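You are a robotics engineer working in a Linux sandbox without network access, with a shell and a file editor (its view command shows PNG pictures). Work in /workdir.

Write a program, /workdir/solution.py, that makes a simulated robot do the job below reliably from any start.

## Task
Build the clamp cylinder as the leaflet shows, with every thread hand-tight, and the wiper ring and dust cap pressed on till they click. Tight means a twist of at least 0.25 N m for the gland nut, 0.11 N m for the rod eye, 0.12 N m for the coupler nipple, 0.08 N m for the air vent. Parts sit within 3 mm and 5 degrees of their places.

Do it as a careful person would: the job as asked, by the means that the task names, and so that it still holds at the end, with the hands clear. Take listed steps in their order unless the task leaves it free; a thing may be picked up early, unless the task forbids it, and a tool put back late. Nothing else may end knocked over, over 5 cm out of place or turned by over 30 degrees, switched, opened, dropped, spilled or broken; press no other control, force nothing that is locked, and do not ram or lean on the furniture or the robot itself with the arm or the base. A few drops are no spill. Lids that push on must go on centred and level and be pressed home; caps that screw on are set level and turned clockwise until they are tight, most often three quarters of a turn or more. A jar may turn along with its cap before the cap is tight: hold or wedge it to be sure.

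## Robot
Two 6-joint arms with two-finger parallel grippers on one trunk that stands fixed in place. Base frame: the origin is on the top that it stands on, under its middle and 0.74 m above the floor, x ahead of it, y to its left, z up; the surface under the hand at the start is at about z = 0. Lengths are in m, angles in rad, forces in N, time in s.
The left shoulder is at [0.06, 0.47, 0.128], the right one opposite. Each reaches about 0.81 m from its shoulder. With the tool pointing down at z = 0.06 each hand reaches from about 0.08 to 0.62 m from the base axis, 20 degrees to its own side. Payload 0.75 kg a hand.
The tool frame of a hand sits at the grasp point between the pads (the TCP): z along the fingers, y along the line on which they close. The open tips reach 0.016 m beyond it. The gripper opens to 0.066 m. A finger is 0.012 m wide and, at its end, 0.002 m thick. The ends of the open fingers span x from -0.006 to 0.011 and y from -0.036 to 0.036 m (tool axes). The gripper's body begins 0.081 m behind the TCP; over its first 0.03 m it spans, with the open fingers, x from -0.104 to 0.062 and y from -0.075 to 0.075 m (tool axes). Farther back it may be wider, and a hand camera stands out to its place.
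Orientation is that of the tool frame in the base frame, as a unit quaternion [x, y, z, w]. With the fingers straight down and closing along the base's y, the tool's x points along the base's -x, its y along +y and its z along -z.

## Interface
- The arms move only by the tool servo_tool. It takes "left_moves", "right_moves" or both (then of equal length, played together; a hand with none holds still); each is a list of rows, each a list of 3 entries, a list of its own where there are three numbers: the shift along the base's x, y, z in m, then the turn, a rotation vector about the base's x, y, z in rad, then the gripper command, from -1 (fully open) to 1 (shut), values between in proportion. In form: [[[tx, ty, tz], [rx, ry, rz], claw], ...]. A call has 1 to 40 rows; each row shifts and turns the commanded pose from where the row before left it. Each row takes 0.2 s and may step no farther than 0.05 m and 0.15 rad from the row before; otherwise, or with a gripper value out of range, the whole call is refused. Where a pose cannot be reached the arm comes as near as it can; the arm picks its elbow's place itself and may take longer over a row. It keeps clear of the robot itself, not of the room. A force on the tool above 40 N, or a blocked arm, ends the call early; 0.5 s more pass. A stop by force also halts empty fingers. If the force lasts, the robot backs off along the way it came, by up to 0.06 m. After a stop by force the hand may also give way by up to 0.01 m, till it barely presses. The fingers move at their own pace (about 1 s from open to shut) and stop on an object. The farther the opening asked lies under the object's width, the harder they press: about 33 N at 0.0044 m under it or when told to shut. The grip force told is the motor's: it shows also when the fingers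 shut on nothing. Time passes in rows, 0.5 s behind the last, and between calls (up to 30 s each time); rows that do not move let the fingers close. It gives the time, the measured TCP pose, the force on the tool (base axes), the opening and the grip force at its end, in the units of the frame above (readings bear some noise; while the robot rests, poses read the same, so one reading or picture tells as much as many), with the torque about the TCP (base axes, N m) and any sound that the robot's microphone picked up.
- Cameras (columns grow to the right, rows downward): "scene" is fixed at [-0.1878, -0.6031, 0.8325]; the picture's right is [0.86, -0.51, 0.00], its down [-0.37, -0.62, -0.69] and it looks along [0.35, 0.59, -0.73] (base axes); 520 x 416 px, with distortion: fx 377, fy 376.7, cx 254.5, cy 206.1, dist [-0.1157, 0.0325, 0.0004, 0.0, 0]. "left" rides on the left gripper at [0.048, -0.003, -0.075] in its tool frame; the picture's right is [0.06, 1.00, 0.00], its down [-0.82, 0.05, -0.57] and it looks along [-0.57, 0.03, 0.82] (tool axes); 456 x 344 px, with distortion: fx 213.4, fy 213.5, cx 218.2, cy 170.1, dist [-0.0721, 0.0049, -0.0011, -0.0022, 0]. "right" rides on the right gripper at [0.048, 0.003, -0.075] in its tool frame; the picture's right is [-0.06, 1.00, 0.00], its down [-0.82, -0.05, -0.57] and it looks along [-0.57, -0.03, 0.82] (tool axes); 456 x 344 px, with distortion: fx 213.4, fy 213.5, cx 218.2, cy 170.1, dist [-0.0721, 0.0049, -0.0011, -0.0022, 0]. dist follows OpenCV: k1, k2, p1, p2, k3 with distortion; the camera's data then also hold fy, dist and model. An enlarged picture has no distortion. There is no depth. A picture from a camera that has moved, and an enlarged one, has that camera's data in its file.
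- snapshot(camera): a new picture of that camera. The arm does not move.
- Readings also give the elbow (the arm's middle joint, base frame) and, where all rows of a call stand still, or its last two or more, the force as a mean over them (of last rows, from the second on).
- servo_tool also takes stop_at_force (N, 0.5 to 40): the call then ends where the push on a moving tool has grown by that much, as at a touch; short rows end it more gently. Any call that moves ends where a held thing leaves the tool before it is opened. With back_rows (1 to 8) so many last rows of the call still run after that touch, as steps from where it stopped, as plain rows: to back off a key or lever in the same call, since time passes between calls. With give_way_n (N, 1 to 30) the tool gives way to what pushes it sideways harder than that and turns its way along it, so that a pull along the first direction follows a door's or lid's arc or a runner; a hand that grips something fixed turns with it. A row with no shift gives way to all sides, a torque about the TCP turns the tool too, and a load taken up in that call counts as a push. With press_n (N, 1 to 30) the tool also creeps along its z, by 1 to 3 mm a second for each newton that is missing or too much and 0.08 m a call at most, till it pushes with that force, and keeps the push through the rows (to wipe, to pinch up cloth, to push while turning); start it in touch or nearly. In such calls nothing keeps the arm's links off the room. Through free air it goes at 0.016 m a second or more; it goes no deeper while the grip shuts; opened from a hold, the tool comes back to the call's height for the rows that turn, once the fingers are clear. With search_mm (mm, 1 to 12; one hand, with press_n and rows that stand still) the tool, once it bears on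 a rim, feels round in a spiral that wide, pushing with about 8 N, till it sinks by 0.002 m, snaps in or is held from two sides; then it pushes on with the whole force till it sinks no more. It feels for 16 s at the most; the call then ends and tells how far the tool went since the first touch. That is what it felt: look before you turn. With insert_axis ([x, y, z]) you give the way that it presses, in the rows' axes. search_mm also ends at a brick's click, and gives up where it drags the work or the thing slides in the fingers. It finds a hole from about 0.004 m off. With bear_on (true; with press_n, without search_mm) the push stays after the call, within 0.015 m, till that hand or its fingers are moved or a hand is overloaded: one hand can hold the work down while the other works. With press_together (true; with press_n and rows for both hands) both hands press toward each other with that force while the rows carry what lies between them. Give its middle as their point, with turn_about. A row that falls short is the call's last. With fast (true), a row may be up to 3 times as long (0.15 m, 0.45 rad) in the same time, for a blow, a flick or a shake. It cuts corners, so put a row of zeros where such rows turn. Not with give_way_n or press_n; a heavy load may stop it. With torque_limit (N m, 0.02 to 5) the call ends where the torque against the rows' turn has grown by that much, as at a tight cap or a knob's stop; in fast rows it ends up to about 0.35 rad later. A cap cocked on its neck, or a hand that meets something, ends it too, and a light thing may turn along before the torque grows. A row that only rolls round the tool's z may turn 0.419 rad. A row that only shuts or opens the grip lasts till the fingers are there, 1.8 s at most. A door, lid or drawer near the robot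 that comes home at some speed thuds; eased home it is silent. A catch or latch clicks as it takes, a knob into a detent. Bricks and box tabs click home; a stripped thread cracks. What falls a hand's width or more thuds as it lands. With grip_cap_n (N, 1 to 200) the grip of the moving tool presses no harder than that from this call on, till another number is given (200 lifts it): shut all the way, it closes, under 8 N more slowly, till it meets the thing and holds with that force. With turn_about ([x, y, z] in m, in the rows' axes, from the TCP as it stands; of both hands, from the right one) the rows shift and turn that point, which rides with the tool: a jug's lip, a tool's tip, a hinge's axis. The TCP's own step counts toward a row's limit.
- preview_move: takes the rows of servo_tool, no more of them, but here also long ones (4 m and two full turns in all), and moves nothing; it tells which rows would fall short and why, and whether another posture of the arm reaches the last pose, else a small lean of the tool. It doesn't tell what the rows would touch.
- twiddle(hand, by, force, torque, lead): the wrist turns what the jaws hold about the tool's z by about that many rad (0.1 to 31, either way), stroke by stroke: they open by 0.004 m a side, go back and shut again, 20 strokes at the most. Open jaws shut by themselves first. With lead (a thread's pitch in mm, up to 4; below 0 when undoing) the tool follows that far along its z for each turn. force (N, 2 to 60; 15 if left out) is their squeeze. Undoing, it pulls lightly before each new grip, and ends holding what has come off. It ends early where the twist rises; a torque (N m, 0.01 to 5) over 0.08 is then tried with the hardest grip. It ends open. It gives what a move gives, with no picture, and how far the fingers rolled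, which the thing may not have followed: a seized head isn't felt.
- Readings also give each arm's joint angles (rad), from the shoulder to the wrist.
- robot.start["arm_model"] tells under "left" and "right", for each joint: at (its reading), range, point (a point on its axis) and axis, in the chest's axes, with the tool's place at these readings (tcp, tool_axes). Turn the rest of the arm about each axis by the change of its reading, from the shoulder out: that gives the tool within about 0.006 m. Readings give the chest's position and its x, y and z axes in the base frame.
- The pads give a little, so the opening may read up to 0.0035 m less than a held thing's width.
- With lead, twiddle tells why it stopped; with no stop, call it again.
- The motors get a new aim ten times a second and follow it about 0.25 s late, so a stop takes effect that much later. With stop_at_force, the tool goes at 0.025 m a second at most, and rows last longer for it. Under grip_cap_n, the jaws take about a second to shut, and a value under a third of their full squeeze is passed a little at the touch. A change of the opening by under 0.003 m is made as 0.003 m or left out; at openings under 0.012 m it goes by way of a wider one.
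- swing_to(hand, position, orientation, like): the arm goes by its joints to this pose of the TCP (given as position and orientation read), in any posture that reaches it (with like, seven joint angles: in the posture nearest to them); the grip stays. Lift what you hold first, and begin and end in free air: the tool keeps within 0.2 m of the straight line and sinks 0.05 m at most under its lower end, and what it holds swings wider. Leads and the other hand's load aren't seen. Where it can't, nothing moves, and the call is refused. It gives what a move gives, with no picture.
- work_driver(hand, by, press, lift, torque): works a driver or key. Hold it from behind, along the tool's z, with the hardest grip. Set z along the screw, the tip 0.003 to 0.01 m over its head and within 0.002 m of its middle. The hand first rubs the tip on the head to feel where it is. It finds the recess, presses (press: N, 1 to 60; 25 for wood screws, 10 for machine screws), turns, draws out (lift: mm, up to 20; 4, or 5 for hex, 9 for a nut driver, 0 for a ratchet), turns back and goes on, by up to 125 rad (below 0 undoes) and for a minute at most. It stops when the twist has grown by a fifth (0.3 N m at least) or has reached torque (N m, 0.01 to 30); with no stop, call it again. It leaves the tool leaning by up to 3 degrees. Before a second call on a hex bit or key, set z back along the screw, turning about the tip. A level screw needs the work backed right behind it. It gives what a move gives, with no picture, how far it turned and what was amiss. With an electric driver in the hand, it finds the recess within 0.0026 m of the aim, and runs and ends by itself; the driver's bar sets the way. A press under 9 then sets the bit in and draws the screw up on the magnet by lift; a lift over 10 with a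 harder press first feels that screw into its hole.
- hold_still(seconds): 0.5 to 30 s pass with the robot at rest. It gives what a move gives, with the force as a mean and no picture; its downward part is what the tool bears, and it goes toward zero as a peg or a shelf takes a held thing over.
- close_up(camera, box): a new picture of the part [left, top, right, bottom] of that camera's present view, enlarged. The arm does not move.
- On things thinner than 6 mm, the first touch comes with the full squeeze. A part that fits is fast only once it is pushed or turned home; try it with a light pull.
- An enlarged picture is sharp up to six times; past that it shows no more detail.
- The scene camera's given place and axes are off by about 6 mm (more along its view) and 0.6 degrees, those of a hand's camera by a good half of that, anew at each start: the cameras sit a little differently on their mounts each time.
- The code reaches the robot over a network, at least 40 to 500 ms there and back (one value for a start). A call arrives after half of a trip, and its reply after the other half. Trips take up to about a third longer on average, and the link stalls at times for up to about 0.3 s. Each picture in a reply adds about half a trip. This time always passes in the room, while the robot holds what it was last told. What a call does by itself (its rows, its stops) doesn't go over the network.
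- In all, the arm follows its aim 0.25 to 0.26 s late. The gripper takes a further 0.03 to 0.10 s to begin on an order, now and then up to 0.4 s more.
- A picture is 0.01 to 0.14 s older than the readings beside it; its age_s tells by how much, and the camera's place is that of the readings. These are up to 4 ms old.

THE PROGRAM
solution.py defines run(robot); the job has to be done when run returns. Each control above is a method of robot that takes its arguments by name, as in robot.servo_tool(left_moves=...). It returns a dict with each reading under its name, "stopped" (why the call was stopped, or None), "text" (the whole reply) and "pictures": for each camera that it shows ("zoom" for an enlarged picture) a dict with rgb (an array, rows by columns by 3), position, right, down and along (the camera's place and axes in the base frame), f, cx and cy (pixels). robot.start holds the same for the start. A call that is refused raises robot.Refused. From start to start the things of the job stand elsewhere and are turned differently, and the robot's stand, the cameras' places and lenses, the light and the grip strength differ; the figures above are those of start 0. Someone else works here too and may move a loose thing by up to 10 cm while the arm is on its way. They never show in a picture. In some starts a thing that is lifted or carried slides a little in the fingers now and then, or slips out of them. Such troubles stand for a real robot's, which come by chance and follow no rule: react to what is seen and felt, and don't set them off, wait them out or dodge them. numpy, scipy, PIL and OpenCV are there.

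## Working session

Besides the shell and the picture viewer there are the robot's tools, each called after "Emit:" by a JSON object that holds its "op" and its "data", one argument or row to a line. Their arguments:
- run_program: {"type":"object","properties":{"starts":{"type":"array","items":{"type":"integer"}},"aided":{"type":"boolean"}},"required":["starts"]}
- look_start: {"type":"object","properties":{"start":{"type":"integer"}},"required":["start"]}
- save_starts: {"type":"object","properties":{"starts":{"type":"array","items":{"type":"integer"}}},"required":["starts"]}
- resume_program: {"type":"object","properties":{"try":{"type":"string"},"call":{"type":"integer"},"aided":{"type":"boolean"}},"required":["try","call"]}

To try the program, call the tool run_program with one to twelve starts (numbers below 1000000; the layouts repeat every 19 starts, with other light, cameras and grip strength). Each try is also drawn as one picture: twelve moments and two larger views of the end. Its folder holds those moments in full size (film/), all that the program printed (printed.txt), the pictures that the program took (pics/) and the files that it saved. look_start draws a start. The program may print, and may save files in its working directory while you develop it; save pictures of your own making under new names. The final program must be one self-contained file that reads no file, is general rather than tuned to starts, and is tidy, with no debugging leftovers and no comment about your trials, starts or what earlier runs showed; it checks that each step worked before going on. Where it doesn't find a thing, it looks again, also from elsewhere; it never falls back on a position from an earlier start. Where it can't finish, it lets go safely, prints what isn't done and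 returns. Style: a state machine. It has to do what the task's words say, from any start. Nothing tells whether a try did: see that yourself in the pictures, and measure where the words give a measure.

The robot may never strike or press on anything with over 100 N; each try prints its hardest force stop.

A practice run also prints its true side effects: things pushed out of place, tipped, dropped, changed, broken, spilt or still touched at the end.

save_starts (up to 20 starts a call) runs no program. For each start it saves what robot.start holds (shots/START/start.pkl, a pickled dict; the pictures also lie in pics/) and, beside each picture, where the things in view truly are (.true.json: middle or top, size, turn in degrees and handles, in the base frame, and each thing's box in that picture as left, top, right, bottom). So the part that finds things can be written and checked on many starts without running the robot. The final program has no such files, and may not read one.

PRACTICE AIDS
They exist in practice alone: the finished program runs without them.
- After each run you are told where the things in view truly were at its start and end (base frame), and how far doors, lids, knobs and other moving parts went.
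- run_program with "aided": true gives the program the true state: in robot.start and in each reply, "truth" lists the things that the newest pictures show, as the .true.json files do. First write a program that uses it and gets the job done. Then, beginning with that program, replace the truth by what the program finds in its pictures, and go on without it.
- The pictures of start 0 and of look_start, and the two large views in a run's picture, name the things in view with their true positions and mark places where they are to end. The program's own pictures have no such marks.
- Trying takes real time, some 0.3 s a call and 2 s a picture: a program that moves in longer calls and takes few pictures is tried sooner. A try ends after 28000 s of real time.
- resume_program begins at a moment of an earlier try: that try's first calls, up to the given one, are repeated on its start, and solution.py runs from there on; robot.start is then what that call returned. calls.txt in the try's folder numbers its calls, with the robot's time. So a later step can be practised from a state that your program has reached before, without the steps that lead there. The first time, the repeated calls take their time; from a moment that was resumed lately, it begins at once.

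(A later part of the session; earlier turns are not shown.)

```bash
cd /workdir; cat src/60_things.py src/10_maths.py; cat dev/drive.py
```

```text
# ---------------------------------------------------------------- things and their recognition

SURE = 0.85     # the quality of a fit that leaves no doubt


class Thing:
    """A thing of the job.  It is at a spot, on a parent (thing or arm), or lost.

    It can rest on the table at each of its tilts, in degrees and the likeliest first;
    at a tilt below 0 it lies on its edge.
    """

    def __init__(self, name, tint, tilts=(0,), turned=False, clarity=0.78):
        self.name, self.tint, self.shape = name, tint, SHAPES[name]
        self.clarity = np.resize(clarity, 2)    # how well it usually shows, standing and lying
        self.twists = [np.eye(4)]               # turns about its axis that are easily mistaken
        self.points = skin(self.shape, 4 * MM)
        low, high = self.points.min(0), self.points.max(0)
        self.centre, self.size = (low + high) / 2, high - low
        self.tilts, self.turned = np.radians(tilts), turned
        self.spot = self.parent = self.local = None
        self.last_seen, self.trust = None, 0.0

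    def __str__(self):
        return self.name

    @property
    def pose(self):
        if self.parent is not None:
            return None if self.parent.pose is None else self.parent.pose @ self.local
        return self.spot.pose if self.spot else None

    @property
    def middle(self):
        return carry(self.pose, self.centre)

    @property
    def body(self):
        return self.shape, self.pose

    def put_at(self, pose):
        self.spot, self.parent = Spot(pose), None

    def put_on(self, parent, local):
        self.spot, self.parent, self.local, self.trust = None, parent, local, 1.0

    def lose(self):
        self.last_seen, self.trust = self.middle, 0.0
        self.spot = self.parent = None

    def resting(self, middle, yaw, tilt):
        """Its pose on the table with its middle over a point."""
        rotation = rot(Z * yaw) @ rot(X * abs(tilt)) @ rot(Z * PI / 2 * (tilt < 0))
        position = middle - rotation @ self.centre
        position[2] = -(self.points @ rotation[2]).min() if tilt else 0
        return frame(position, rotation)

    def ways_to_rest(self, view, pixel):
        """The resting poses that show its middle at a pixel, or its foot if it is slender."""
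        anchors = [self.centre] + [0.15 * self.centre] * int(self.size[2] > 3 * self.size[0])
        for anchor, tilt in itertools.product(anchors, self.tilts[:1 if self.last_seen is None else None]):
            alike = self.turned and abs(np.sin(tilt)) < 0.1
            for yaw in [0] if alike else np.arange(20) * PI / 10:
                pose = self.resting(np.zeros(3), yaw, tilt)
                point = carry(pose, anchor)
                yield frame(view.on_level(pixel, point[2]) - point) @ pose

    def levelled(self, pose):
        """The resting pose nearest to a measured one."""
        tilt = self.tilts[np.argmin(abs(abs(self.tilts) - angle_between(pose[:3, 2], Z)))]
        yaw = heading(pose[:3, 2]) + PI / 2 if abs(np.sin(tilt)) > 0.1 else heading(pose[:3, 0])
        return self.resting(carry(pose, self.centre), yaw, tilt)


class Part(Thing):
    """A thing to be mounted, with heights in mm.

    The pads hold it at its waist, and the finger tips reach deeper by depth.
    Its foot goes down over the port, past the rims, to where it enters; from
    there it falls, is pushed, or is screwed to its seat.  Where a pinch is too
    weak for the push, the finger tips press on it from above, tips apart.
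    """

    def __init__(self, name, tint, tilts, waist, depth, width, rims, entry, seat, port=(0, 0),
                 flats=0, clarity=0.78, squeeze=200, push=0, clicks=False, torque=0, pitch=0, tips=0):
        super().__init__(name, tint, tilts, not flats, clarity)
        self.waist, self.depth, self.width = waist * MM, depth * MM, width * MM
        self.rims, self.entry, self.seat = np.array(rims) * MM, entry * MM, seat * MM
        self.port = np.r_[port[:2], 0] * MM
        self.flats, self.squeeze = flats, squeeze
        self.push, self.clicks, self.torque, self.pitch = push, clicks, torque, pitch * MM
        self.tips, self.sinks = tips * MM, entry - seat > 20
        self.play = (15 if self.sinks else 4 if push and not torque else 2.5) * MM
        self.twists += [spin(PI / 6)] * (flats == 6)

    def between_pads(self, local):
        """From where to where it reaches across the jaws, given its pose in the tool frame."""
        points = carry(local, self.points)
        points = points[abs(points[:, 0]) < max(14 * MM, abs(points[:, 0]).min() + 8 * MM)]
        across = points[points[:, 2] < max(TIP + 2 * MM, points[:, 2].min() + MM), 1]
        return across.min(), across.max()


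def parts_in_order():
    return [
        Part("air vent", "brass", (90, 0, 180), 14, 2.5, 17, [88], 84, 79.7, VENT_PORT,
             flats=6, clarity=0.66, torque=0.08, pitch=0.8),
        Part("coupler nipple", "grey", (90, 102.6, 0, 180), 15.5, 3, 22, [54], 48, 43.2, NIPPLE_PORT,
             flats=6, clarity=0.58, torque=0.12, pitch=1.3),
        Part("dust cap", "red", (0, 180, 90), 12, 5, 23, [84], 70, 65, NIPPLE_PORT,
             clicks=True, tips=11.5),
        Part("piston rod", "grey", (0, 95), 96, 6, 18, [112], 25, 24.5, clarity=0.63),
        Part("stop tube", "grey", (0, 90), 15, 6, 26, [183.5, 166], 104, 44.5),
        Part("return spring", "green", (0, 90), 26, 6, 35.4, [183.5, 112], 95, 44.5,
             clarity=(0.78, 0.55), squeeze=15),
        Part("guide bush", "brass", (0, 180, 77), 18, 5, 46, [183.5, 166, 112], 103, 98),
        Part("rod seal", "blue", (0, 90), 4, 2, 30, [183.5, 166], 122, 120, push=10, tips=22),
        Part("gland nut", "grey", (0, 180, 90), 14, 6, 58, [183.5, 137, 120, 112], 105.5, 99.4,
             torque=0.25, pitch=1.5),
        Part("wiper ring", "grey", (0, 180, 90), 6, 2.5, 35, [183.5, 159], 135, 131,
             clicks=True, tips=23.5),
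        Part("rod eye", "grey", (97, 0, -82), 35, 9, 16, [183.5], 175.5, 170.3,
             flats=2, clarity=0.66, push=20, torque=0.11, pitch=1.25)]


def square(half, steps):
    return grid(*[np.linspace(-half, half, 2 * steps + 1)] * 2)


def match(view, thing, guesses, reach, spread, others, expected=()):
    """The best fit of a thing at any expected pose or up to reach pixels from any guess.

    Its quality, about 1 for a true fit, joins the evidence of colour and edges.
    """
    def slide(pose, half, steps, edges):
        shifts = square(half, steps)
        merit = view.filling(thing.tint, (thing.shape, pose), others, shifts)
        if edges:
            _, pixels, normals = view.outline(thing.shape, pose, others)
            if len(pixels):
                merit = merit + view.agreement(pixels, normals, shifts, round(half / steps))
        middle = carry(pose, thing.centre)
        moved = view.on_level(view.project(middle) + shifts[merit.argmax()], middle[2])
        return merit.max(), frame(moved - middle) @ pose

    found = sorted((slide(pose, reach, 8, False) for pose in guesses), key=lambda f: -f[0])
    best = None
    for pose in [*expected] + [pose for merit, pose in found[:4] if merit > max(0.15, found[0][0] - 0.2)]:
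        scale = view.pixel_size(carry(pose, thing.centre))
        pose = slide(pose, max(reach / 5, 3 * MM / scale), 6, True)[1]
        fit = Fit(view, thing.shape, pose, spread, others, reach=max(2 * MM, thing.size.max() / 25))
        filling = view.filling(thing.tint, (thing.shape, fit.pose), others, np.zeros((1, 2)))[0]
        fit.quality = np.sqrt(max(filling, 0) * max(fit.score, 0)) / thing.clarity[int(abs(pose[2, 2]) < 0.9)]
        if best is None or fit.quality > best.quality:
            best = fit
    return best


def best_fit(view, shape, guesses, spread, others, axes=np.eye(3)):
    """The best fit from any of the guesses, which come with the likeliest first."""
    best = None
    for count, guess in enumerate(guesses):
        fit = Fit(view, shape, guess, spread, others, axes, 3 * MM)
        if best is None or fit.score > best.score + 0.06:
            best = fit
        if best.score > max(0.4, 0.65 - 0.015 * count):
            break
    return best


def blobs(mask):
    """The pixels of each patch of a mask, the largest first."""
    count, labels = cv2.connectedComponents(mask.astype(np.uint8))
    sizes = np.bincount(labels.ravel())
    return [np.argwhere(labels == i)[:, ::-1]
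            for i in sorted(range(1, count), key=lambda i: -sizes[i]) if sizes[i] > 20]


def grown(mask, pixels):
    return cv2.dilate(mask.astype(np.uint8), np.ones((2 * pixels + 1,) * 2, np.uint8)) > 0
"""Builds the clamp cylinder with two arms, guided by their hand cameras.

The parts are found by colour and measured by fitting their edges.  The same
measurements calibrate the arms.  A state machine then mounts part after part
in the leaflet's order and checks each step before it goes on.
"""
import functools
import itertools

import cv2
import numpy as np
from scipy.spatial import ConvexHull
from scipy.spatial.transform import Rotation

MM = 1e-3
PI = np.pi
X, Y, Z = np.eye(3)
norm = np.linalg.norm


# ---------------------------------------------------------------- poses

def rot(vector):
    """The rotation matrix of a rotation vector."""
    return cv2.Rodrigues(np.array(vector, float))[0]


def rotvec(matrix):
    """The rotation vector of a rotation matrix."""
    m = matrix
    v = np.array([m[2, 1] - m[1, 2], m[0, 2] - m[2, 0], m[1, 0] - m[0, 1]]) / 2
    sin, cos = norm(v), (m[0, 0] + m[1, 1] + m[2, 2] - 1) / 2
    if cos < -0.99:
        return Rotation.from_matrix(m[:3, :3]).as_rotvec()
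    return v * np.arctan2(sin, cos) / sin if sin > 1e-12 else v


def frame(position=(0, 0, 0), rotation=np.eye(3)):
    pose = np.eye(4)
    pose[:3, :3], pose[:3, 3] = rotation, position
    return pose


def spin(angle):
    return frame(rotation=rot(Z * angle))


def inverse(pose):
    return frame(-pose[:3, :3].T @ pose[:3, 3], pose[:3, :3].T)


def carry(pose, points):
    """Points of a frame, given in the frame that its pose refers to."""
    return np.asarray(points) @ pose[:3, :3].T + pose[:3, 3]


def nudged(pose, step):
    """The pose shifted by step[:3] and turned about its origin by step[3:]."""
    return frame(pose[:3, 3] + step[:3], rot(step[3:]) @ pose[:3, :3])


def raised(pose, height):
    return frame(Z * height) @ pose


def difference(pose, other):
    """The step that nudges other into pose."""
    return np.r_[pose[:3, 3] - other[:3, 3], rotvec(pose[:3, :3] @ other[:3, :3].T)]


def unit(vector):
    return vector / (norm(vector, axis=-1, keepdims=True) + 1e-12)


def wrap(angle):
    return (angle + PI) % (2 * PI) - PI


def heading(vector):
    return np.arctan2(vector[1], vector[0])


def angle_between(a, b):
    return np.arctan2(norm(np.cross(a, b)), a @ b)


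def aligning(a, b):
    """The least rotation that takes one direction to another."""
    return rot(unit(np.cross(a, b)) * angle_between(a, b))


def pointing(yaw, tilt=0.0):
    """Fingers down, the camera looking along yaw; tilt swings them that way."""
    return rot(Z * yaw) @ rot(-Y * tilt) @ np.diag([-1.0, 1.0, -1.0])


def remembering(function):
    """The same function of a vector, which works out each value only once."""
    cached = functools.cache(lambda *values: function(np.array(values)))
    return lambda vector: cached(*vector)


def grid(*axes):
    return np.stack(np.meshgrid(*axes, indexing="ij"), -1).reshape(-1, len(axes))
"""dev wrapper: logs, checkpoints"""
import sol,pickle,glob,traceback,time
from sol import *
from harness import *
import harness
STATES='survey choose pick set_down insert fasten press screw regrip let_go check recover stop align tamp'.split()
class Halt(Exception): pass
CFG={'stop':None}
def instrument():
    spy(sol)
    F0=sol.Fit
    for nm in('measure_held','measure_mounted'):
        def mk(nm,m0):
            def m(w,arm,part,*a,**k):
                fits=[]
                class F(F0):
                    def __init__(s,view,shape,guess,spread,others=(),*a,**k): F0.__init__(s,view,shape,guess,spread,others,*a,**k);s.o=others;fits.append(s)
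                sol.Fit=F;old=part.local
                try: r=m0(w,arm,part,*a,**k)
                finally: sol.Fit=F0
                n=w.link.robot.n
                log('  ',n,nm[8:].upper(),part,r,'e',[round(float(f.score),2) for f in fits],'n',[f.count for f in fits][:2],mm(part.local[:3,3]),'axis',mm(part.local[:3,2]),'change',mm(difference(part.local,old)))
                if fits: shot(fits[-1].view,[part.body],f"{n:04d} {nm[8:]} {part}",fits[-1].o)
                return r
            return m
        setattr(sol.World,nm,mk(nm,getattr(sol.World,nm)))
    for nm in STATES:
        if not hasattr(sol.Job,nm): continue
        def mk(nm,m0):
            def m(job):
                w=job.world;p=job.todo[0] if job.todo and nm=="choose" else job.part
                log(f"== {nm} {p} call {w.link.robot.n} t{w.link.last['time']:.0f}",'' if p is None or p.pose is None else f'{mm(p.pose[:3,3])} tilt {np.degrees(angle_between(p.pose[:3,2],Z)):.1f}')
                if nm in('choose','insert','fasten','set_down') or CFG.get('all'):
                    r=w.link.robot;w.link.robot=None;pickle.dump((r.n,job,nm),open(f"ck_{r.n:04d}_{nm}_{p.name.split()[-1] if p else ''}.pkl",'wb'));w.link.robot=r
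                if CFG['stop'] and CFG['stop'](job,nm): raise Halt
                t=time.process_time()
                try: r=m0(job)
                except Trouble as e: log('!! TROUBLE',nm,e);raise
                if nm=='choose' and job.grasp and job.todo: g=job.grasp;log(f'   plan {g.arm.side} yaw {g.yaw:.2f} lean {g.lean} turn {g.turn:.1f} ease {g.ease:.2f} gap {mm(g.gap)} mounts {job.mounts} cpu {time.process_time()-t:.1f}')
                return r
            m.__name__=nm
            return m
        setattr(sol.Job,nm,mk(nm,getattr(sol.Job,nm)))
    s0=sol.Arm.settle
    def st(a,G,*x,**k):
        n=a.link.robot.n;m=difference(a.tool,G);r=s0(a,G,*x,**k);log('     settled',r,mm(m),'->',mm(difference(a.tool,G)),'in',a.link.robot.n-n);return r
    sol.Arm.settle=st
    l0=sol.Job.lower
    def lo(j,h,*a,**k):
        r=l0(j,h,*a,**k);b=j.world.base;log('     lower to',mm(h),r,mm((inverse(b.pose)@j.part.pose)[:3,3]-j.part.port));return r
    sol.Job.lower=lo
def undo_test():
    t0=sol.Job.tighten;done=set()
    def t(j,options):
        r=t0(j,options);a=j.arm
        if r and j.part.name not in done:
            done.add(j.part.name);q0=a.q[5];T=[]
            while a.q[5]>q0-.16 and len(T)<30:
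                a.roll(-.0125,.1,**options);T.append(f'{a.twist:.2f}@{(a.q[5]-q0)*1e3:.0f}')
            log('UNDO',j.part,' '.join(T));a.roll(.08,.05,**options);r=t0(j,options)
        return r
    sol.Job.tighten=t
def job_for(robot,ck=None):
    if ck is None: return Job(Logged(robot)),None
    run,n=ck.split('/')
    n,job,nm=pickle.load(open(sorted(glob.glob(f'/workdir/runs/{run}*/ck_{int(n):04d}*.pkl'))[0],'rb'))
    w=job.world;w.link.robot=Logged(robot);w.link.robot.n=n;w.link.last.update(robot.start)
    for p,new in zip(w.things,[Thing('cylinder body','grey'),Thing('fitting holder','wood')]+parts_in_order()):
        p.__dict__.update({k:v for k,v in new.__dict__.items() if k not in('spot','parent','local','last_seen','trust')})
    for k,v in dict(levels=[],efforts=0).items(): job.__dict__.setdefault(k,v)
    for t in w.things: t.shape=SHAPES[t.name]
    upgrade(job)
    return job,getattr(job,nm)
def drive(robot,ck=None,stop=None,then=None,pre=None):
    instrument();CFG['stop']=stop
    job,state=job_for(robot,ck)
    if pre: state=pre(job) or state
    try: job.run(state) if state else job.run()
    except Halt:
        CFG['stop']=None
        if then: then(job)
    return job
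def fumble(robot,p=.5,only=None,most=3,skip=True):
    """stress test: let go of the load part-way through carries"""
    rng=np.random.default_rng(int(abs(robot.start['left_position'][0]*1e4+robot.start['right_ft_force'][0]*77+robot.start['pictures']['left']['f']*1e3)))
    g0=sol.World.go;f0=sol.Arm.follow;S={'w':None,'n':{}}
    def go(w,arm,goal):
        S['w']=w
        try: return g0(w,arm,goal)
        finally: S['w']=None
    def follow(arm,path,**o):
        w=S['w'];part=w and w.load(arm)
        if part and len(path)>6 and S['n'].get(part.name,0)<most and (only is None or part.name in only) and rng.random()<p*len(path)/20:
            S['n'][part.name]=S['n'].get(part.name,0)+1
            k=int(rng.integers(0,min(len(path)-3,34)));c0=arm.link.call;wide=float(np.clip(1-2*(arm.gap+12*MM)/OPEN,-1,1))
            def call(control,**a):
                for row in a[arm.side+'_moves'][k:]: row[2]=wide
                return c0(control,**a)
            at=carry(arm.tool_at(path[k])@part.local,part.centre)
            log('FUMBLE',part,'row',k,'of',len(path),mm(at),'rel',mm(carry(inverse(w.base.pose),at)))
            arm.link.call=call
            try: f0(arm,path[:k+4],**o)
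            finally: del arm.link.call
            arm.set_gap(0);S['job'].efforts=0;return 'fumbled'
        return f0(arm,path,**o)
    sol.World.go=go;sol.Arm.follow=follow
    c0=sol.Job.choose;s0=sol.Job.stop
    def choose(job): S['job']=job;return c0(job)
    def stop(job):
        r=s0(job)
        if skip and job.todo:
            p=job.todo.pop(0);log('SKIPPED',p);print('SKIPPED',p);job.efforts=0
            if p.pose is None: p.put_at(frame([0,0,-1]))
            if p.name in('piston rod','gland nut'): job.todo.clear()
            if p.name=='coupler nipple': job.todo.pop(0)
            return job.choose
    sol.Job.choose=choose;sol.Job.stop=stop
def upgrade(job):
    w=job.world
    if isinstance(w.leaflet,np.ndarray): w.leaflet=[(SHAPES['leaflet'],w.leaflet)]
    if 'part' not in job.__dict__ and job.todo: job.part=job.todo[0]
    job.planner.__dict__.setdefault('carried',[])
    if job.grasp: job.grasp.__dict__.setdefault('off',0.)
```

```bash
cd /workdir; cat src/40_arm.py; sed -n 268,320p src/65_world.py
```

```text
# ---------------------------------------------------------------- the arms

OPEN = 66 * MM
TIP = 16 * MM                   # how far the finger tips reach beyond the tool's origin
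WRIST_FRICTION = 0.1            # the part of a twist reading that never reaches the fingers
FAST, SLOW = 35 * MM, 8 * MM    # ways per row


class Trouble(Exception):
    """A step did not work; the state machine decides what follows."""


class Arm:
    """One arm: its kinematics, its calibration and its moves.

    Joint vectors are in the motors' terms, mirrored for the left arm so that
    both arms are alike.  Poses are the true ones as far as calibrated.
    """

    JOINTS = [0, 1, 3, 4, 5, 6]
    AXES = np.array([Z, Y, Y, Z, Y, Z])
    DEAD_BAND = np.array([3.2, 5.5, 5, 0.5, 0.5, 2]) * 1e-3

    def __init__(self, link, side):
        self.link, self.side = link, side
        start = link.last
        model = start["arm_model"][side]
        points = np.array(model["point"])[self.JOINTS] + start["chest position"]
        axes = np.array(model["axis"])[self.JOINTS]
        angles = np.array(model["at"])[self.JOINTS]
        self.signs = np.where(self.AXES[:, 2] > 0, np.sign(axes[0, 2]), 1)
        self.limits = np.sort(np.array(model["range"])[self.JOINTS].T * self.signs, axis=0)
        self.shoulder = points[1]
        turns = self.turns(angles * self.signs)
        tool = frame(np.add(model["tcp"], start["chest position"]), turns[5])
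        self.upper = turns[1].T @ (points[2] - points[1]) * [1, 0, 1]
        self.fore = norm(points[4] - points[2])
        self.flange = frame(Z * norm(tool[:3, 3] - points[4]))
        self.offsets = np.zeros(6)
        self.lens = start["pictures"][side]
        self.given_mount = inverse(tool) @ camera_pose(self.lens)
        self.mount = self.given_mount
        self.slack = np.zeros(6)
        self.claw = -1.0
        self.table_colour = np.array([0.43, -0.18])

    # kinematics

    def turns(self, q):
        return list(itertools.accumulate(map(rot, self.AXES * q[:, None]), np.matmul))

    def chain(self, q):
        """The tool's pose, and a point and the axis of each joint."""
        turns = self.turns(q)
        elbow = self.shoulder + turns[1] @ self.upper
        wrist = elbow + turns[2][:, 2] * self.fore
        points = np.array([self.shoulder] * 2 + [elbow] + [wrist] * 3)
        axes = np.einsum("ijk,ik->ij", turns, self.AXES)
        return frame(wrist, turns[5]) @ self.flange, points, axes

    def tool_at(self, q):
        return self.chain(q + self.offsets)[0]

    def solve(self, pose, spare=0.06):
        """The joints for a pose, elbow up and wrist bent down, or None."""
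        wrist = pose @ inverse(self.flange)
        arm = wrist[:3, 3] - self.shoulder
        upper, span = norm(self.upper), norm(arm)
        bend = (span ** 2 - upper ** 2 - self.fore ** 2) / (2 * upper * self.fore)
        if abs(bend) > 0.985:
            return None
        bend, crook = np.arccos(bend), np.arctan2(self.upper[0], self.upper[2])
        lean = np.arccos(arm[2] / span) - np.arcsin(self.fore * np.sin(bend) / span)
        q = np.array([heading(arm), lean - crook, bend + crook, 0, 0, 0])
        rest = rot(Y * -(q[1] + q[2])) @ rot(Z * -q[0]) @ wrist[:3, :3]
        q[3:] = heading(rest[:2, 2]), np.arccos(rest[2, 2]), np.arctan2(rest[2, 1], -rest[2, 0])
        q = wrap(q - self.offsets)
        inside = (q > self.limits[0] + spare) & (q < self.limits[1] - spare)
        return q if inside.all() and q[4] > 0.25 else None

    def aloft(self, waist, radius, yaw=0.0, tilt=0.0):
        """A posture with the fingers above all that stands on the table."""
        place = self.shoulder * [1, 1, 0] + [radius * np.cos(waist), radius * np.sin(waist), 0.31]
        return self.solve(frame(place, pointing(waist + yaw, tilt)), 0.15)

    def rising(self, q, height, radius=1.0, room=lambda q: 1.0):
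        """Postures that lift the hand straight up.  If need be it leans, draws in or dodges for room."""
        path = [q]
        while len(path) < 40:
            pose = self.tool_at(path[-1])
            inward = (self.shoulder - pose[:3, 3]) * [1, 1, 0]
            lift, across = min(15 * MM, height - pose[2, 3]), np.cross(Z, unit(inward))
            if lift < MM and norm(inward) < radius:
                break
            up, draw, side = np.c_[[Z * lift, unit(inward) * 15 * MM, across * 15 * MM], np.zeros((3, 3))]
            steps = [up, up + np.r_[0, 0, 0, across * 0.06], up + draw, draw, up + side, up - side, up - draw]
            options = [self.solve(nudged(pose, step), np.r_[[0.03] * 5, -1])
                       for step in (steps if lift >= MM else [draw])]
            options = [np.clip(q, *(self.limits * 0.99)) for q in options
                       if q is not None and abs(q - path[-1]).max() < 0.5
                       and self.bend(q) > min(0.35, self.bend(path[-1]) - 0.001)]
            if not options:
                break
            enough = min(12 * MM, room(path[-1]) - 0.3 * MM)
            path.append(options[0] if room(options[0]) > enough else
                        max(options, key=lambda q: min(room(q), enough)))
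        return path

    def room(self, q, points, obstacles):
        """How much room the links and some points that ride with the tool have, up to 3 cm."""
        tool, joints, _ = self.chain(q + self.offsets)
        crook = self.shoulder + self.turns(q)[1] @ (self.upper * [0.33, 0, 1])
        links = clearance(np.vstack([crook, np.linspace(joints[2], joints[3], 8)]), obstacles, 0.07)
        # The robot will not take the middle of its hand nearer to the arm's foot than this.
        middle = carry(self.chain(q)[0], points[abs(points[:, 0]) < 36 * MM])
        guarded = clearance(middle, [(KEEP_OUT, frame(self.shoulder * [1, 1, 0]))])
        return min(clearance(carry(tool, points), obstacles), links - 0.04, guarded)

    def bend(self, q):
        """How far the elbow is from straight."""
        return q[2] + self.offsets[2] - np.arctan2(self.upper[0], self.upper[2])

    def strain(self, q):
        """How awkward a posture is: about 0 at ease and 1 near the arm's limits."""
        return (2 * max(0, 0.8 - self.bend(q)) + 2 * max(0, 0.7 - q[4]) + 2 * max(0, q[4] - 1.85)
                + 0.15 * abs(q[3]) + 0.08 * abs(q[5]))

    # readings

    def read(self, name):
        return self.link.last[f"{self.side}_{name}"]

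    @property
    def q(self):
        """The joint readings, refined by the finer position reading."""
        q = np.array(self.read("joint angles"))[self.JOINTS] * self.signs
        tool, points, axes = self.chain(q)
        jacobian = np.cross(axes, tool[:3, 3] - points).T
        miss = self.read("position") - tool[:3, 3]
        return q + jacobian.T @ np.linalg.solve(jacobian @ jacobian.T + 0.03 * np.eye(3), miss)

    def q_of(self, picture):
        """The joints at which a picture of the hand's camera was taken."""
        q, goal = self.q, camera_pose(picture) @ inverse(self.given_mount)
        for _ in range(2):
            tool, points, axes = self.chain(q)
            jacobian = np.c_[np.cross(axes, tool[:3, 3] - points), axes].T
            q = q + np.linalg.lstsq(jacobian, difference(goal, tool), rcond=1e-3)[0]
        return q

    @property
    def tool(self):
        return self.tool_at(self.q)

    pose = tool

    @property
    def gap(self):
        return self.read("finger_gap")

    @property
    def twist(self):
        """The torque with which the hand turns a thing clockwise."""
        return self.read("ft_torque")[2]

    def bodies(self, q):
        """The hand and both links as bodies."""
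        tool, points, _ = self.chain(q + self.offsets)
        found = [(PALM, tool)] + [(shape, tool @ pose) for shape, pose in fingers(self.gap)]
        for a, b in (points[1:3], points[2:4]):
            found.append((LINK, frame(a, aligning(Z, b - a))))
        return found

    # moves

    def send(self, rows, **options):
        """Plays rows of shift and turn; tells why the arm stopped, if it did."""
        for first in range(0, len(rows), 40):
            moves = [[list(row[:3]), list(row[3:]), self.claw] for row in rows[first:first + 40]]
            reply = self.link.call("servo_tool", **{f"{self.side}_moves": moves}, **options)
            if reply["stopped"]:
                self.slack = np.zeros(6)
                return reply["stopped"]
        return None

    def command(self, q):
        """The commanded pose that holds the soft joints at q against weight and friction."""
        tool, points, axes = self.chain(q)
        hand, ahead = carry(tool, -0.11 * Z), np.cross(axes[1], Z)
        sag = np.zeros(6)
        sag[1] = (0.030 * (hand - points[1]) + 0.043 * (points[2] - points[1])) @ ahead
        sag[2] = 0.032 * (hand - points[2]) @ ahead
        return self.chain(q - sag + self.slack * self.DEAD_BAND)[0]

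    def follow(self, path, **options):
        """Goes through joint vectors."""
        poses = [self.command(path[0])]
        for before, q in zip(path, path[1:]):
            self.slack = np.where(abs(q - before) > 3e-4, np.sign(q - before), self.slack)
            poses.append(self.command(q))
        stop = self.send([difference(b, a) for a, b in zip(poses, poses[1:])], **options)
        if not stop:
            crept = np.clip(self.slack - (self.q - path[-1]) / self.DEAD_BAND, -1, 1)
            self.slack = np.where(np.ptp(path, axis=0) < 3e-3, crept, self.slack)
        return stop

    def paced(self, corners, pace):
        """A joint path through the corners, in rows that ease in and out."""
        fine = np.vstack([np.linspace(a, b, 1 + int(20 * abs(b - a).max()), endpoint=False)
                          for a, b in zip(corners, corners[1:])] + [corners[-1]])
        poses = [self.chain(q)[0] for q in fine]
        steps = np.array([difference(b, a) for a, b in zip(poses, poses[1:])])
        rows = np.max([norm(steps[:, :3], axis=1) / pace, norm(steps[:, 3:], axis=1) / 0.12,
                       abs(np.diff(fine, axis=0)).max(1) / 0.15], axis=0)
        done = np.r_[0, np.cumsum(rows + 1e-9)]
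        count = int(done[-1]) + 1 + 2 * (done[-1] > 1)
        speed = np.minimum(1, np.minimum(np.arange(count) + 1, count - np.arange(count)) / 2)
        marks = np.r_[0, np.cumsum(speed)] / speed.sum() * done[-1]
        return np.array([np.interp(marks, done, column) for column in fine.T]).T

    def line(self, goal, pace=SLOW, **options):
        """Moves the tool straight to a pose."""
        start = self.tool
        step = difference(goal, start)
        count = int(max(norm(step[:3]) / pace, norm(step[3:]) / 0.1)) + 1
        path = [self.solve(nudged(start, step * (k + 1) / count), 0) for k in range(count)]
        if any(q is None for q in path):
            raise Trouble(f"out of the {self.side} arm's reach")
        return self.follow([self.q] + path, **options)

    def correct(self, goal):
        """One short step to a pose, which leaves alone the joints that are nearly right."""
        q, aim = self.q, self.solve(goal, 0)
        if aim is None:
            raise Trouble(f"out of the {self.side} arm's reach")
        return self.follow(self.paced([q, np.where(abs(aim - q) < 7e-4, q, aim)], 20 * MM))

    def settle(self, goal, aside=0.7 * MM, height=2 * MM, ahead=0.02):
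        """Corrects the tool until a point ahead of it is near its goal; tells if it came close."""
        lead, pushed = frame(Z * ahead), np.zeros(3)
        for _ in range(8):
            miss = difference(goal @ lead, self.tool @ lead)
            if norm(miss[:2]) < aside and abs(miss[2]) < height and norm(miss[3:]) < 0.02:
                return True
            pushed += miss[:3]
            if norm(pushed) > 20 * MM:
                break
            self.correct(goal)
        return norm(difference(goal @ lead, self.tool @ lead)[:3]) < aside + 2.5 * MM

    def lift(self, height):
        """Lifts the hand, twice if it has been weighing on something."""
        goal = self.tool[2, 3] + height
        for _ in range(2):
            path = self.rising(self.q, goal)
            stop = self.follow(self.paced(path + path[-1:], SLOW))
            if stop or self.tool[2, 3] > goal - 9 * MM:
                break
        return stop

    def roll(self, angle, step, sink=0.0, **options):
        """Turns the hand about its axis, clockwise from above, while it sinks."""
        q = self.q
        end = self.solve(raised(self.tool, -sink), -1) if sink else None
        end = np.r_[(q if end is None else end)[:5], q[5] + angle]
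        return self.follow(np.linspace(q, end, 2 + int(abs(angle) / step)), **options)

    def press(self, force, **options):
        return self.send(np.zeros((6, 6)), press_n=force, **options)

    def relax(self):
        """Takes the push off the tool, which stays where it is."""
        self.send([np.r_[Z * MM, 0, 0, 0]] * 8, stop_at_force=1)

    def aim_gap(self, gap):
        """Sets the opening that the fingers take on during the next move."""
        self.claw = float(np.clip(1 - 2 * gap / OPEN, -1, 1))

    def set_gap(self, gap, **options):
        """Moves the fingers.  That shakes the joints, so no pull is left on them first."""
        q, before = self.q, self.gap
        pulling, self.slack = self.command(q), np.zeros(6)
        self.aim_gap(gap)
        self.send([difference(self.command(q), pulling), np.zeros(6)], **options)
        while abs(self.gap - gap) > 4 * MM and abs(self.gap - before) > MM and self.read("grip_force") < 8:
            before = self.gap
            self.send(np.zeros((1, 6)))


class Link:
    """The robot, with its latest readings and whether a click was heard."""

    def __init__(self, robot):
        self.robot, self.last, self.clicked = robot, dict(robot.start), False

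    def call(self, control, **arguments):
        try:
            reply = getattr(self.robot, control)(**arguments)
        except self.robot.Refused as refusal:
            raise Trouble(f"refused: {refusal}") from None
        self.last.update(reply)
        self.clicked |= any(sound in str(reply.get("heard")) for sound in ("snap", "click"))
        return reply


def camera_pose(picture):
    axes = np.transpose([picture["right"], picture["down"], picture["along"]])
    return frame(picture["position"], Rotation.from_matrix(axes).as_matrix())
        return next((thing for thing in self.things if thing.parent is arm), None)

    def obstacles(self, arm, without=()):
        others = [body for other in self.arms if other is not arm for body in other.bodies(other.q)]
        return self.bodies(without) + others + [WALLS]

    def room(self, arm, q, obstacles):
        """How much room the arm and its load have at a posture, up to 3 cm."""
        points, load = hand_skin(arm.gap), self.load(arm)
        if load:
            points = np.vstack([points, carry(load.local, load.points)])
        floor = max([0] + [thing.size.max() for thing in self.lost()])
        if not self.leaflet or self.base.pose is None:
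            floor = 0.265
        return min(arm.room(q, points, obstacles), carry(arm.tool_at(q), points)[:, 2].min() - floor)

    def detours(self, arm, start, goal):
        """The corners of ways between two postures that swerve, and may turn the hand halfway."""
        middle = arm.tool_at((start + goal) / 2)
        for distance, bearing in grid((0.07, 0.14), np.arange(6) * PI / 3):
            via = arm.solve(frame(rot(Z * bearing) @ X * distance) @ middle)
            if via is not None:
                yield [start, np.r_[via[:5], (start[5] + goal[5]) / 2], goal]
                if abs(goal[5] - start[5]) > 1:
                    yield [start, np.r_[via[:5], start[5]], np.r_[via[:5], goal[5]], goal]

    def route(self, arm, goal):
        """Joint vectors that lead to a goal with room to spare, by a short way; with a load, by a low one."""
        obstacles, load, options = self.obstacles(arm), self.load(arm), {}
        room = remembering(lambda q: self.room(arm, q, obstacles))
        place = remembering(lambda q: arm.tool_at(q)[:3, 3])

        def up_to(way, height, radius):
            there = [place(q)[2] > height and norm((place(q) - arm.shoulder)[:2]) < radius for q in way]
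            return way[:1 + np.argmax(there + [True])]

        def length(path):
            risks = [10 * place(q)[2] if load else 1 for q in path]
            steps = abs(np.diff(path, axis=0) * [2, 2, 2, 1, 1, 0.3]).max(1)
            return steps @ np.convolve(risks, [0.5, 0.5], "valid")

        ways = [arm.rising(q, 0.32, 0.26, room) for q in (arm.q, goal)]
        ends, best = min(room(way[0]) for way in ways), (np.inf, None)
        for height, radius in LEVELS:
            up, down = (up_to(way, height, radius) for way in ways)
            if (len(up), len(down), 0) not in options:
                detours = self.detours(arm, up[-1], down[-1]) if load and height < 0.2 else []
                for count, corners in enumerate([[up[-1], down[-1]], *detours]):
                    options[len(up), len(down), count] = length(up + corners + down[::-1]), up, corners, down
        for cost, up, corners, down in sorted(options.values(), key=lambda option: option[0]):
            if cost >= best[0]:
                break
            across = [q for a, b in zip(corners, corners[1:])
```

```bash
cd /workdir; awk 'length>115 {print FILENAME": "FNR": "length}' src/*.py; awk 'length>110' src/*.py | wc -l; grep -n "" runs/053_start92/dbg.txt | awk -F: '{print}' | grep -n -E "^[0-9]+: *(31[0-9]|32[0-9]|33[0-9]|34[0-9]|35[0-9]) |== .* call 3[1-5][0-9] |FUMBLE" | cut -c1-220 | head -90
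```

```text
src/65_world.py: 324: 117
2
154:154:FUMBLE air vent row 15 of 23 [290.3  52.4  58.3] rel [-159.5  -77.8   58.3]
207:207:FUMBLE air vent row 12 of 33 [277.4 492.9  69.6] rel [281.1 -67.2  69.6]
229:229:FUMBLE air vent row 29 of 40 [306.7 480.9  33.8] rel [268.8 -96.3  33.8]
428:428:FUMBLE coupler nipple row 1 of 26 [227.4 -62.2  67.1] rel [-274.7  -19.4   67.1]
452:452:   310 t546 servo l 7  [231.5 -44.4  46.3] F 0 -0 -4 Tz -0.06 roll 1.871 gap 24.1 33   
453:453:   311 t548 servo l 4  [231.6 -44.4  58.3] F 1 -0 -4 Tz -0.04 roll 1.85 gap 24.1 33   
454:454:   312 HELD coupler nipple True e [0.62, 0.44, 0.61, 0.14] n [213, 214] [-7.3 -0.3 23.8] axis [ 621.2    0.4 -783.6] change [  0.9  -0.2   0.2   4.4  28.9 -11.7]
455:455:== set_down coupler nipple call 312 t548 [243.8 -62.7  51.3] tilt 88.6
456:456:FUMBLE coupler nipple row 6 of 25 [258.8 -15.6  65.4] rel [-228.1  -49.7   65.4]
457:457:   313 t552 servo l 9  [278.7  22.6  74.1] F 2 -8 -2 Tz -0.04 roll 0.827 gap 36.0 0   
458:458:   314 t552 servo l 2  [278.1  23.3  74.1] F 1 -2 -2 Tz -0.01 roll 0.826 gap 0.0 26   
460:460:== recover coupler nipple call 314 t552 [292.9   5.6  60.5] tilt 67.3
461:461:   315 t554 servo l 2  [278.1  23.3  74.1] F 1 -4 -1 Tz 0.09 roll 0.824 gap 15.8 0   
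462:462:   316 t556 servo l 6  [278.3  23.5 101.3] F 1 -0 -3 Tz -0.04 roll 0.775 gap 15.8 0   
463:463:== choose coupler nipple call 316 t556 
464:464:   317 t560 servo l 16  [194.9 235.1 315.4] F 2 -4 3 Tz 0.0 roll 1.442 gap 15.8 0   
471:471:   322 t569 servo l 20  [275.1 103.  310.2] F -4 5 -4 Tz 0.07 roll -0.538 gap 15.8 0   
475:475:   325 t575 servo l 16  [278.1 101.6 306.4] F -1 7 -5 Tz 0.06 roll -2.009 gap 15.8 0   
476:476:   327 t583 servo l 29  [298.5 468.1 307.8] F 3 0 1 Tz -0.08 roll 0.014 gap 15.8 0   
477:477:   328 t587 servo r 16  [ 236.  -153.7  313.1] F -2 -5 -3 Tz -0.06 roll -0.597 gap 40.9 0   
480:480:   331 t593 servo r 17  [ 231.9 -153.7  309.3] F -1 -4 -4 Tz -0.05 roll -1.965 gap 40.9 0   
485:485:== pick gland nut call 333 t593 [180.   64.5   0. ] tilt 0.0
486:486:   334 t603 servo r 29  [ 313.2 -461.1  308.9] F 4 1 3 Tz 0.04 roll -0.012 gap 40.9 0   
487:487:   335 t608 servo l 18  [180.8  76.3  67.7] F -0 -1 2 Tz 0.05 roll -0.007 gap 65.3 0   
489:489:   337 t609 servo l 4  [181.1  75.6  37.9] F 0 -1 2 Tz -0.11 roll 0.007 gap 65.3 0   
490:490:   338 t610 servo l 2  [180.6  78.1  29.6] F 0 -0 2 Tz -0.11 roll 0.017 gap 65.3 0   
491:491:   339 t611 servo l 1  [180.6  77.2  23.9] F -0 -0 2 Tz -0.05 roll 0.017 gap 65.3 0   
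493:493:   340 t613 servo l 2 {'grip_cap_n': 200} [180.7  76.9  23.8] F 2 -3 4 Tz -0.02 roll 0.017 gap 56.8 33   
494:494:   341 t615 servo l 7  [178.8  80.1  53.9] F -0 -1 -6 Tz 0.0 roll 0.024 gap 56.8 33   
495:495:   342 t616 servo l 4  [178.6  80.3  63.8] F -0 -1 -7 Tz -0.02 roll 0.024 gap 56.8 33   
496:496:   343 HELD gland nut True e [0.66] n [335] [ 0.9 -0.3 22.7] axis [    8.1    -5.2 -1000. ] change [-0.  -0.3 -0.7 -4.8 -7.3 -0.5]
497:497:== set_down gland nut call 343 t616 [177.9  68.4  40.6] tilt 0.7
498:498:   344 t622 servo l 19  [323.2 489.1  55.4] F 1 -0 -1 Tz 0.01 roll -0.058 gap 56.8 33   
499:499:   345 HELD gland nut True e [0.66] n [330] [ 0.9 -0.3 22.7] axis [    7.6    -4.9 -1000. ] change [ 0.  -0.   0.   0.3  0.5  0. ]
500:500:   346 t624 servo l 3  [322.6 489.2  33.1] F 1 0 0 Tz 0.03 roll -0.058 gap 56.8 33   
501:501:   347 t624 servo l 1  [323.3 489.6  27.8] F 0 -0 -1 Tz 0.07 roll -0.058 gap 56.8 32   
503:503:   348 t625 servo l 1  [324.  489.7  26. ] F 1 -1 1 Tz 0.07 roll -0.059 gap 56.8 33   
504:504:   349 t626 servo l 1  [323.9 489.9  23.6] F -0 -0 -1 Tz 0.08 roll -0.059 gap 56.8 33   
505:505:   350 t627 servo l 1  [324.  489.9  23.3] F -2 -0 7 Tz 0.11 roll -0.059 gap 56.8 33   
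506:506:   351 t628 servo l 2  [324.9 489.9  22.7] F -2 -2 1 Tz 0.08 roll -0.059 gap 66.0 0   
507:507:   352 t629 servo l 1  [324.9 489.9  22.7] F 0 -1 2 Tz 0.03 roll -0.059 gap 66.0 0   
508:508:   353 t631 servo l 7  [322.8 489.6  59.7] F 0 -1 -4 Tz -0.04 roll -0.059 gap 66.0 0   
510:510:== choose coupler nipple call 354 t631 [227.2 127.8  11. ] tilt 90.0
512:512:== pick coupler nipple call 354 t631 [227.2 127.8  11. ] tilt 90.0
513:513:   355 t640 servo l 25  [207.4 136.1  65. ] F -2 5 1 Tz 0.06 roll 2.356 gap 45.2 1   
515:515:   357 t642 servo l 4  [212.1 133.2  39.7] F 0 -1 2 Tz 0.01 roll 2.379 gap 44.9 0   
516:516:   358 t643 servo l 2  [212.1 134.3  29.1] F 0 -1 3 Tz 0.02 roll 2.41 gap 44.9 0   
517:517:   359 t644 servo l 1  [210.7 135.2  23.9] F -0 -0 1 Tz 0.05 roll 2.419 gap 44.9 0   
523:523:FUMBLE coupler nipple row 17 of 27 [112.7  93.2 142.7] rel [-120.3   97.2  142.7]
787:787:FUMBLE piston rod row 7 of 11 [199.6 154.6 222.5] rel [-60.2  10.9 222.5]
```

```bash
cd /workdir; cat src/20_solids.py src/30_shapes.py
```

```text
# ---------------------------------------------------------------- solids

def along_line(a, b, spacing):
    """Evenly spread points on a line, and its direction at each."""
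    count = int(round(norm(b - a) / spacing))
    share = (np.arange(count)[:, None] + 0.5) / max(count, 1)
    return a + share * (b - a), np.tile(unit(b - a), (count, 1))


class Lathe:
    """A turned solid, or a bore if cut; the profile lists (radius, height) in mm."""

    def __init__(self, profile, at=(0, 0, 0), turn=(0, 0, 0), cut=False):
        self.profile = np.array(profile, float) * MM
        self.pose = frame(np.array(at) * MM, rot(turn))
        self.local = inverse(self.pose)
        self.cut = cut
        low, high = self.profile[0, 1], self.profile[-1, 1]
        self.centre = carry(self.pose, Z * (low + high) / 2)
        self.radius = np.hypot(self.profile[:, 0].max(), (high - low) / 2)
        self.points = self.skin(4 * MM)

    def gap(self, points):
        """Roughly the distance to the surface, negative inside."""
        x, y, z = np.moveaxis(carry(self.local, points), -1, 0)
        radii, heights = self.profile.T
        beyond = np.maximum(heights[0] - z, z - heights[-1])
        return np.maximum(np.hypot(x, y) - np.interp(z, heights, radii), beyond)

    def edges(self, eye, spacing):
        """Points and directions of its rims, and of its outline from the eye."""
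        found = []
        slopes = np.arctan2(*np.diff(self.profile, axis=0).T)
        for radius, height in self.profile[np.r_[True, abs(np.diff(slopes)) > 0.4, True]]:
            count = max(12, int(2 * PI * radius / spacing))
            a = np.arange(count) * 2 * PI / count
            ring = np.c_[np.cos(a), np.sin(a), 0 * a]
            found.append((radius * ring + Z * height, np.cross(Z, ring)))
        eye = carry(self.local, eye)
        for (r0, z0), (r1, z1) in zip(self.profile, self.profile[1:]):
            if self.cut or z1 - z0 < spacing:
                continue
            level = r0 + (r1 - r0) / (z1 - z0) * (eye[2] - z0)
            if abs(level) >= norm(eye[:2]):
                continue
            for a in heading(eye) + np.arccos(level / norm(eye[:2])) * np.array([-1, 1]):
                out = np.array([np.cos(a), np.sin(a), 0])
                found.append(along_line(r0 * out + Z * z0, r1 * out + Z * z1, spacing))
        points, directions = map(np.vstack, zip(*found))
        return carry(self.pose, points), directions @ self.pose[:3, :3].T

    def skin(self, spacing):
        """Points all over its surface."""
        radii, heights = self.profile.T
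        levels = np.r_[heights, np.arange(heights[0], heights[-1], 2 * spacing)[1:]]
        radii = np.r_[radii, np.interp(levels[len(radii):], heights, radii)]
        count = 4 * int(np.clip(PI * radii.max() / spacing / 2, 3, 6))
        angles = np.arange(count) * 2 * PI / count
        rings = [np.c_[r * np.cos(angles), r * np.sin(angles), np.full(count, z)]
                 for r, z in zip(radii, levels)]
        return carry(self.pose, np.vstack(rings))


class Block:
    """The convex solid around some corners, given in mm."""

    cut = False

    def __init__(self, corners):
        self.corners = np.array(corners, float) * MM
        hull = ConvexHull(self.corners)
        self.planes = np.unique(hull.equations.round(6), axis=0)
        self.lines = [
            self.corners[np.intersect1d(hull.simplices[i], hull.simplices[j])]
            for i, around in enumerate(hull.neighbors) for j in around
            if i < j and hull.equations[i, :3] @ hull.equations[j, :3] < 0.98]
        self.centre = self.corners.mean(0)
        self.radius = norm(self.corners - self.centre, axis=1).max()
        self.points = self.skin(4 * MM)

    def gap(self, points):
        return (points @ self.planes[:, :3].T + self.planes[:, 3]).max(-1)

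    def edges(self, eye, spacing):
        return tuple(map(np.vstack, zip(*(along_line(a, b, spacing) for a, b in self.lines))))

    def skin(self, spacing):
        return np.vstack([self.corners, self.edges(None, spacing)[0]])


def box(xs, ys, zs):
    return Block(grid(xs, ys, zs))


def prism(sides, across, zs):
    """A regular prism with a pair of flats facing along y."""
    angles = PI / 2 + (np.arange(sides) + 0.5) * 2 * PI / sides
    radius = across / 2 / np.cos(PI / sides)
    return Block([(radius * np.cos(a), radius * np.sin(a), z) for a in angles for z in zs])


def bore(radius, low, high, at=(0, 0, 0), turn=(0, 0, 0)):
    return Lathe([(radius, low), (radius, high)], at, turn, cut=True)


def within(shape, points):
    """Which points lie inside a shape, which is a list of solids."""
    inside = np.zeros(points.shape[:-1], bool)
    for solid in sorted(shape, key=lambda solid: solid.cut):
        near = ((points - solid.centre) ** 2).sum(-1) < (solid.radius + MM) ** 2
        if near.any():
            gap = solid.gap(points[near])
            if solid.cut:
                inside[near] &= gap > 0.1 * MM
            else:
                inside[near] |= gap < -0.1 * MM
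    return inside


SIGHT_STEPS = np.cumsum(np.linspace(0.4, 5, 90)) * MM


def hidden(points, eye, bodies):
    """Which points the bodies, pairs of shape and pose, hide from the eye."""
    rays, lengths = unit(eye - points), norm(eye - points, axis=1)
    blocked = np.zeros(len(points), bool)
    for shape, pose in bodies:
        centres = carry(pose, [solid.centre for solid in shape])[:, None] - points
        radii = np.array([solid.radius for solid in shape])[:, None]
        ahead = np.clip((centres * rays).sum(-1), 0, lengths)
        near = norm(centres - ahead[..., None] * rays, axis=-1) < radii
        which = np.flatnonzero(near.any(0) & ~blocked)
        if len(which):
            first = np.where(near, np.maximum(ahead - radii, 0), np.inf).min(0)[which]
            steps = np.minimum(first[:, None] + SIGHT_STEPS, lengths[which, None])
            probes = points[which, None] + rays[which, None] * steps[..., None]
            blocked[which] = within(shape, carry(inverse(pose), probes)).any(1)
    return blocked


def clearance(points, bodies, enough=0.03):
    """The least gap between the points and the bodies, up to enough."""
    least, low, high = enough, points.min(0), points.max(0)
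    for shape, pose in bodies:
        centres = carry(pose, [solid.centre for solid in shape])
        for solid, off in zip(shape, norm(np.maximum(np.maximum(low - centres, centres - high), 0), axis=1)):
            if not solid.cut and off < solid.radius + least:
                least = min(least, solid.gap(carry(inverse(pose), points)).min())
    return least


def gaps(points, bodies):
    """The gap between each point and the nearest of the bodies."""
    return np.min([solid.gap(carry(inverse(pose), points))
                   for shape, pose in bodies for solid in shape if not solid.cut], axis=0)
# ---------------------------------------------------------------- the things, in mm

VENT_PORT, NIPPLE_PORT = (-60, 0, 88), (74, 0, 54)
BARREL_TOP = 112 * MM
VENT_HOLE, NIPPLE_HOLE = (28, 0, 20), (-28, 0, 20)

SHAPES = {
    "cylinder body": [
        box((-61.8, 94.9), (-37.8, 37.8), (1.2, 11)),
        box((57, 91), (-17, 17), (12, 54)),
        box((-72, -20), (-12, 12), (67.1, 88)),
        Lathe([(25.9, 22), (25.9, 96.5), (23.4, 96.5), (23.4, 111.9)]),
        bore(20.8, 24.5, 111.9), bore(5.9, -12, 0, VENT_PORT), bore(7.5, -12, 0, NIPPLE_PORT),
        *(bore(5.4, 1, 12, (x, y, 0)) for x in (-50, 82) for y in (-27, 27))],
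    "fitting holder": [
        box((-55, 55), (-26, 26), (0, 20)),
        bore(5.6, -15, 0, VENT_HOLE), bore(7.2, -15, 0, NIPPLE_HOLE)],
    "air vent": [
        Lathe([(3.5, 0), (4.8, 1.5), (4.8, 9)]), prism(6, 17, (9.3, 18.7)),
        Lathe([(7, 19), (5.5, 30)])],
    "coupler nipple": [
        Lathe([(5, 0), (6.5, 1.5), (6.5, 10)]), prism(6, 22, (10.5, 20.7)),
        Lathe([(7.4, 21), (7.4, 28.3)]), Lathe([(6.3, 28.3), (6.3, 31.3)]),
        Lathe([(7.4, 31.3), (7.4, 36.8), (6.8, 38.4), (5.5, 40)]), bore(3, 39.5, 40)],
    "dust cap": [Lathe([(11.5, 0), (11.5, 21), (10, 22.6)]), bore(8, 0, 19)],
    "piston rod": [
        Lathe([(19.5, 0.5), (19.5, 18)]),
        Lathe([(9, 18), (9, 142.6), (6, 145), (6, 157), (4, 159)])],
    "stop tube": [Lathe([(13, 0.5), (13, 29.5)]), bore(9.5, 0.5, 29.5)],
    "return spring": [Lathe([(17.7, 1), (17.7, 52)]), bore(14.3, 1, 52)],
    "guide bush": [Lathe([(19.6, 0.5), (19.6, 14), (23, 14), (23, 21.6)]), bore(9.55, 0.5, 21.6)],
    "rod seal": [Lathe([(15, 0), (15, 8)]), bore(9.5, 0, 8)],
    "gland nut": [
        Lathe([(29, 0), (29, 28.4), (27, 32.9), (12.2, 32.9), (12.2, 39)]),
        bore(9.6, 29, 39), bore(24, 0, 29)],
    "wiper ring": [
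        Lathe([(17.6, 0.3), (17.6, 10.1), (9.7, 11.8)]), bore(14, 0.3, 8), bore(9.55, 8, 11.8)],
    "rod eye": [
        Lathe([(12, 0), (12, 14.4), (8, 20)]), bore(6.5, 0, 13),
        Lathe([(15.4, -8), (16.9, -6.5), (16.9, 6.5), (15.4, 8)], (0, 0, 35), X * PI / 2),
        bore(7.6, -8, 8, (0, 0, 35), X * PI / 2)],
    "leaflet": [Block([(x, y, z) for x in (-210, 210)
                       for y, z in ((-96, 0), (96, 0), (96, 265))])],
}

TRUNK = [
    Lathe([(51, 0), (51, 55), (42, 55), (42, 90)]),
    Lathe([(24, 0), (24, 700)], (20, 0, 30), -Y * 0.31)]
ARM_FOOT = [Lathe([(105, 0), (105, 11)]), Lathe([(67, 0), (67, 85)]), Lathe([(45, 85), (45, 160)]),
            box((-195, 0), (-50, 50), (0, 65))]
KEEP_OUT = [Lathe([(96, 0), (109, 40), (100, 80), (94, 120), (80, 160), (70, 195)])]
WALLS = ([box((620, 800), (-800, 800), (0, 700)), box((-400, 800), (655, 800), (0, 700)),
          box((-400, 800), (-800, -655), (0, 700))], np.eye(4))

FINGERS = [[Block([(x, side * y, z) for xs, ys, z in (
    ((-2.7, 8.6), (0, 2.2), 15.8), ((-18, 22), (2, 24), -44),
    ((-21, 25), (4, 24), -62), ((-16, 20), (5, 26), -81)) for x in xs for y in ys])]
    for side in (-1, 1)]
PALM = [
    box((-35, 35), (-75, 75), (-115, -81)),
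    box((-118, -30), (-28, 28), (-150, -83)),
    box((30, 62), (-10, 10), (-115, -68)),
    box((-32, 32), (-32, 32), (-225, -115))]


def skin(shape, spacing):
    return np.vstack([solid.skin(spacing) for solid in shape if not solid.cut])


FINGER_SKINS = [skin(finger, 5 * MM) for finger in FINGERS]
PALM_SKIN = np.vstack([skin(PALM, 12 * MM), grid(range(-28, 29, 8), range(-68, 69, 8), [-81]) * MM,
                       grid(range(-110, -35, 8), range(-20, 21, 8), [-83]) * MM])
LINK = [Lathe([(38, 0), (38, 305)])]


def fingers(gap):
    """Both fingers as bodies in the tool frame."""
    return [(finger, frame(Y * side * gap / 2)) for finger, side in zip(FINGERS, (-1, 1))]


def hand_skin(gap):
    return np.vstack([PALM_SKIN, FINGER_SKINS[0] - Y * gap / 2, FINGER_SKINS[1] + Y * gap / 2])
```

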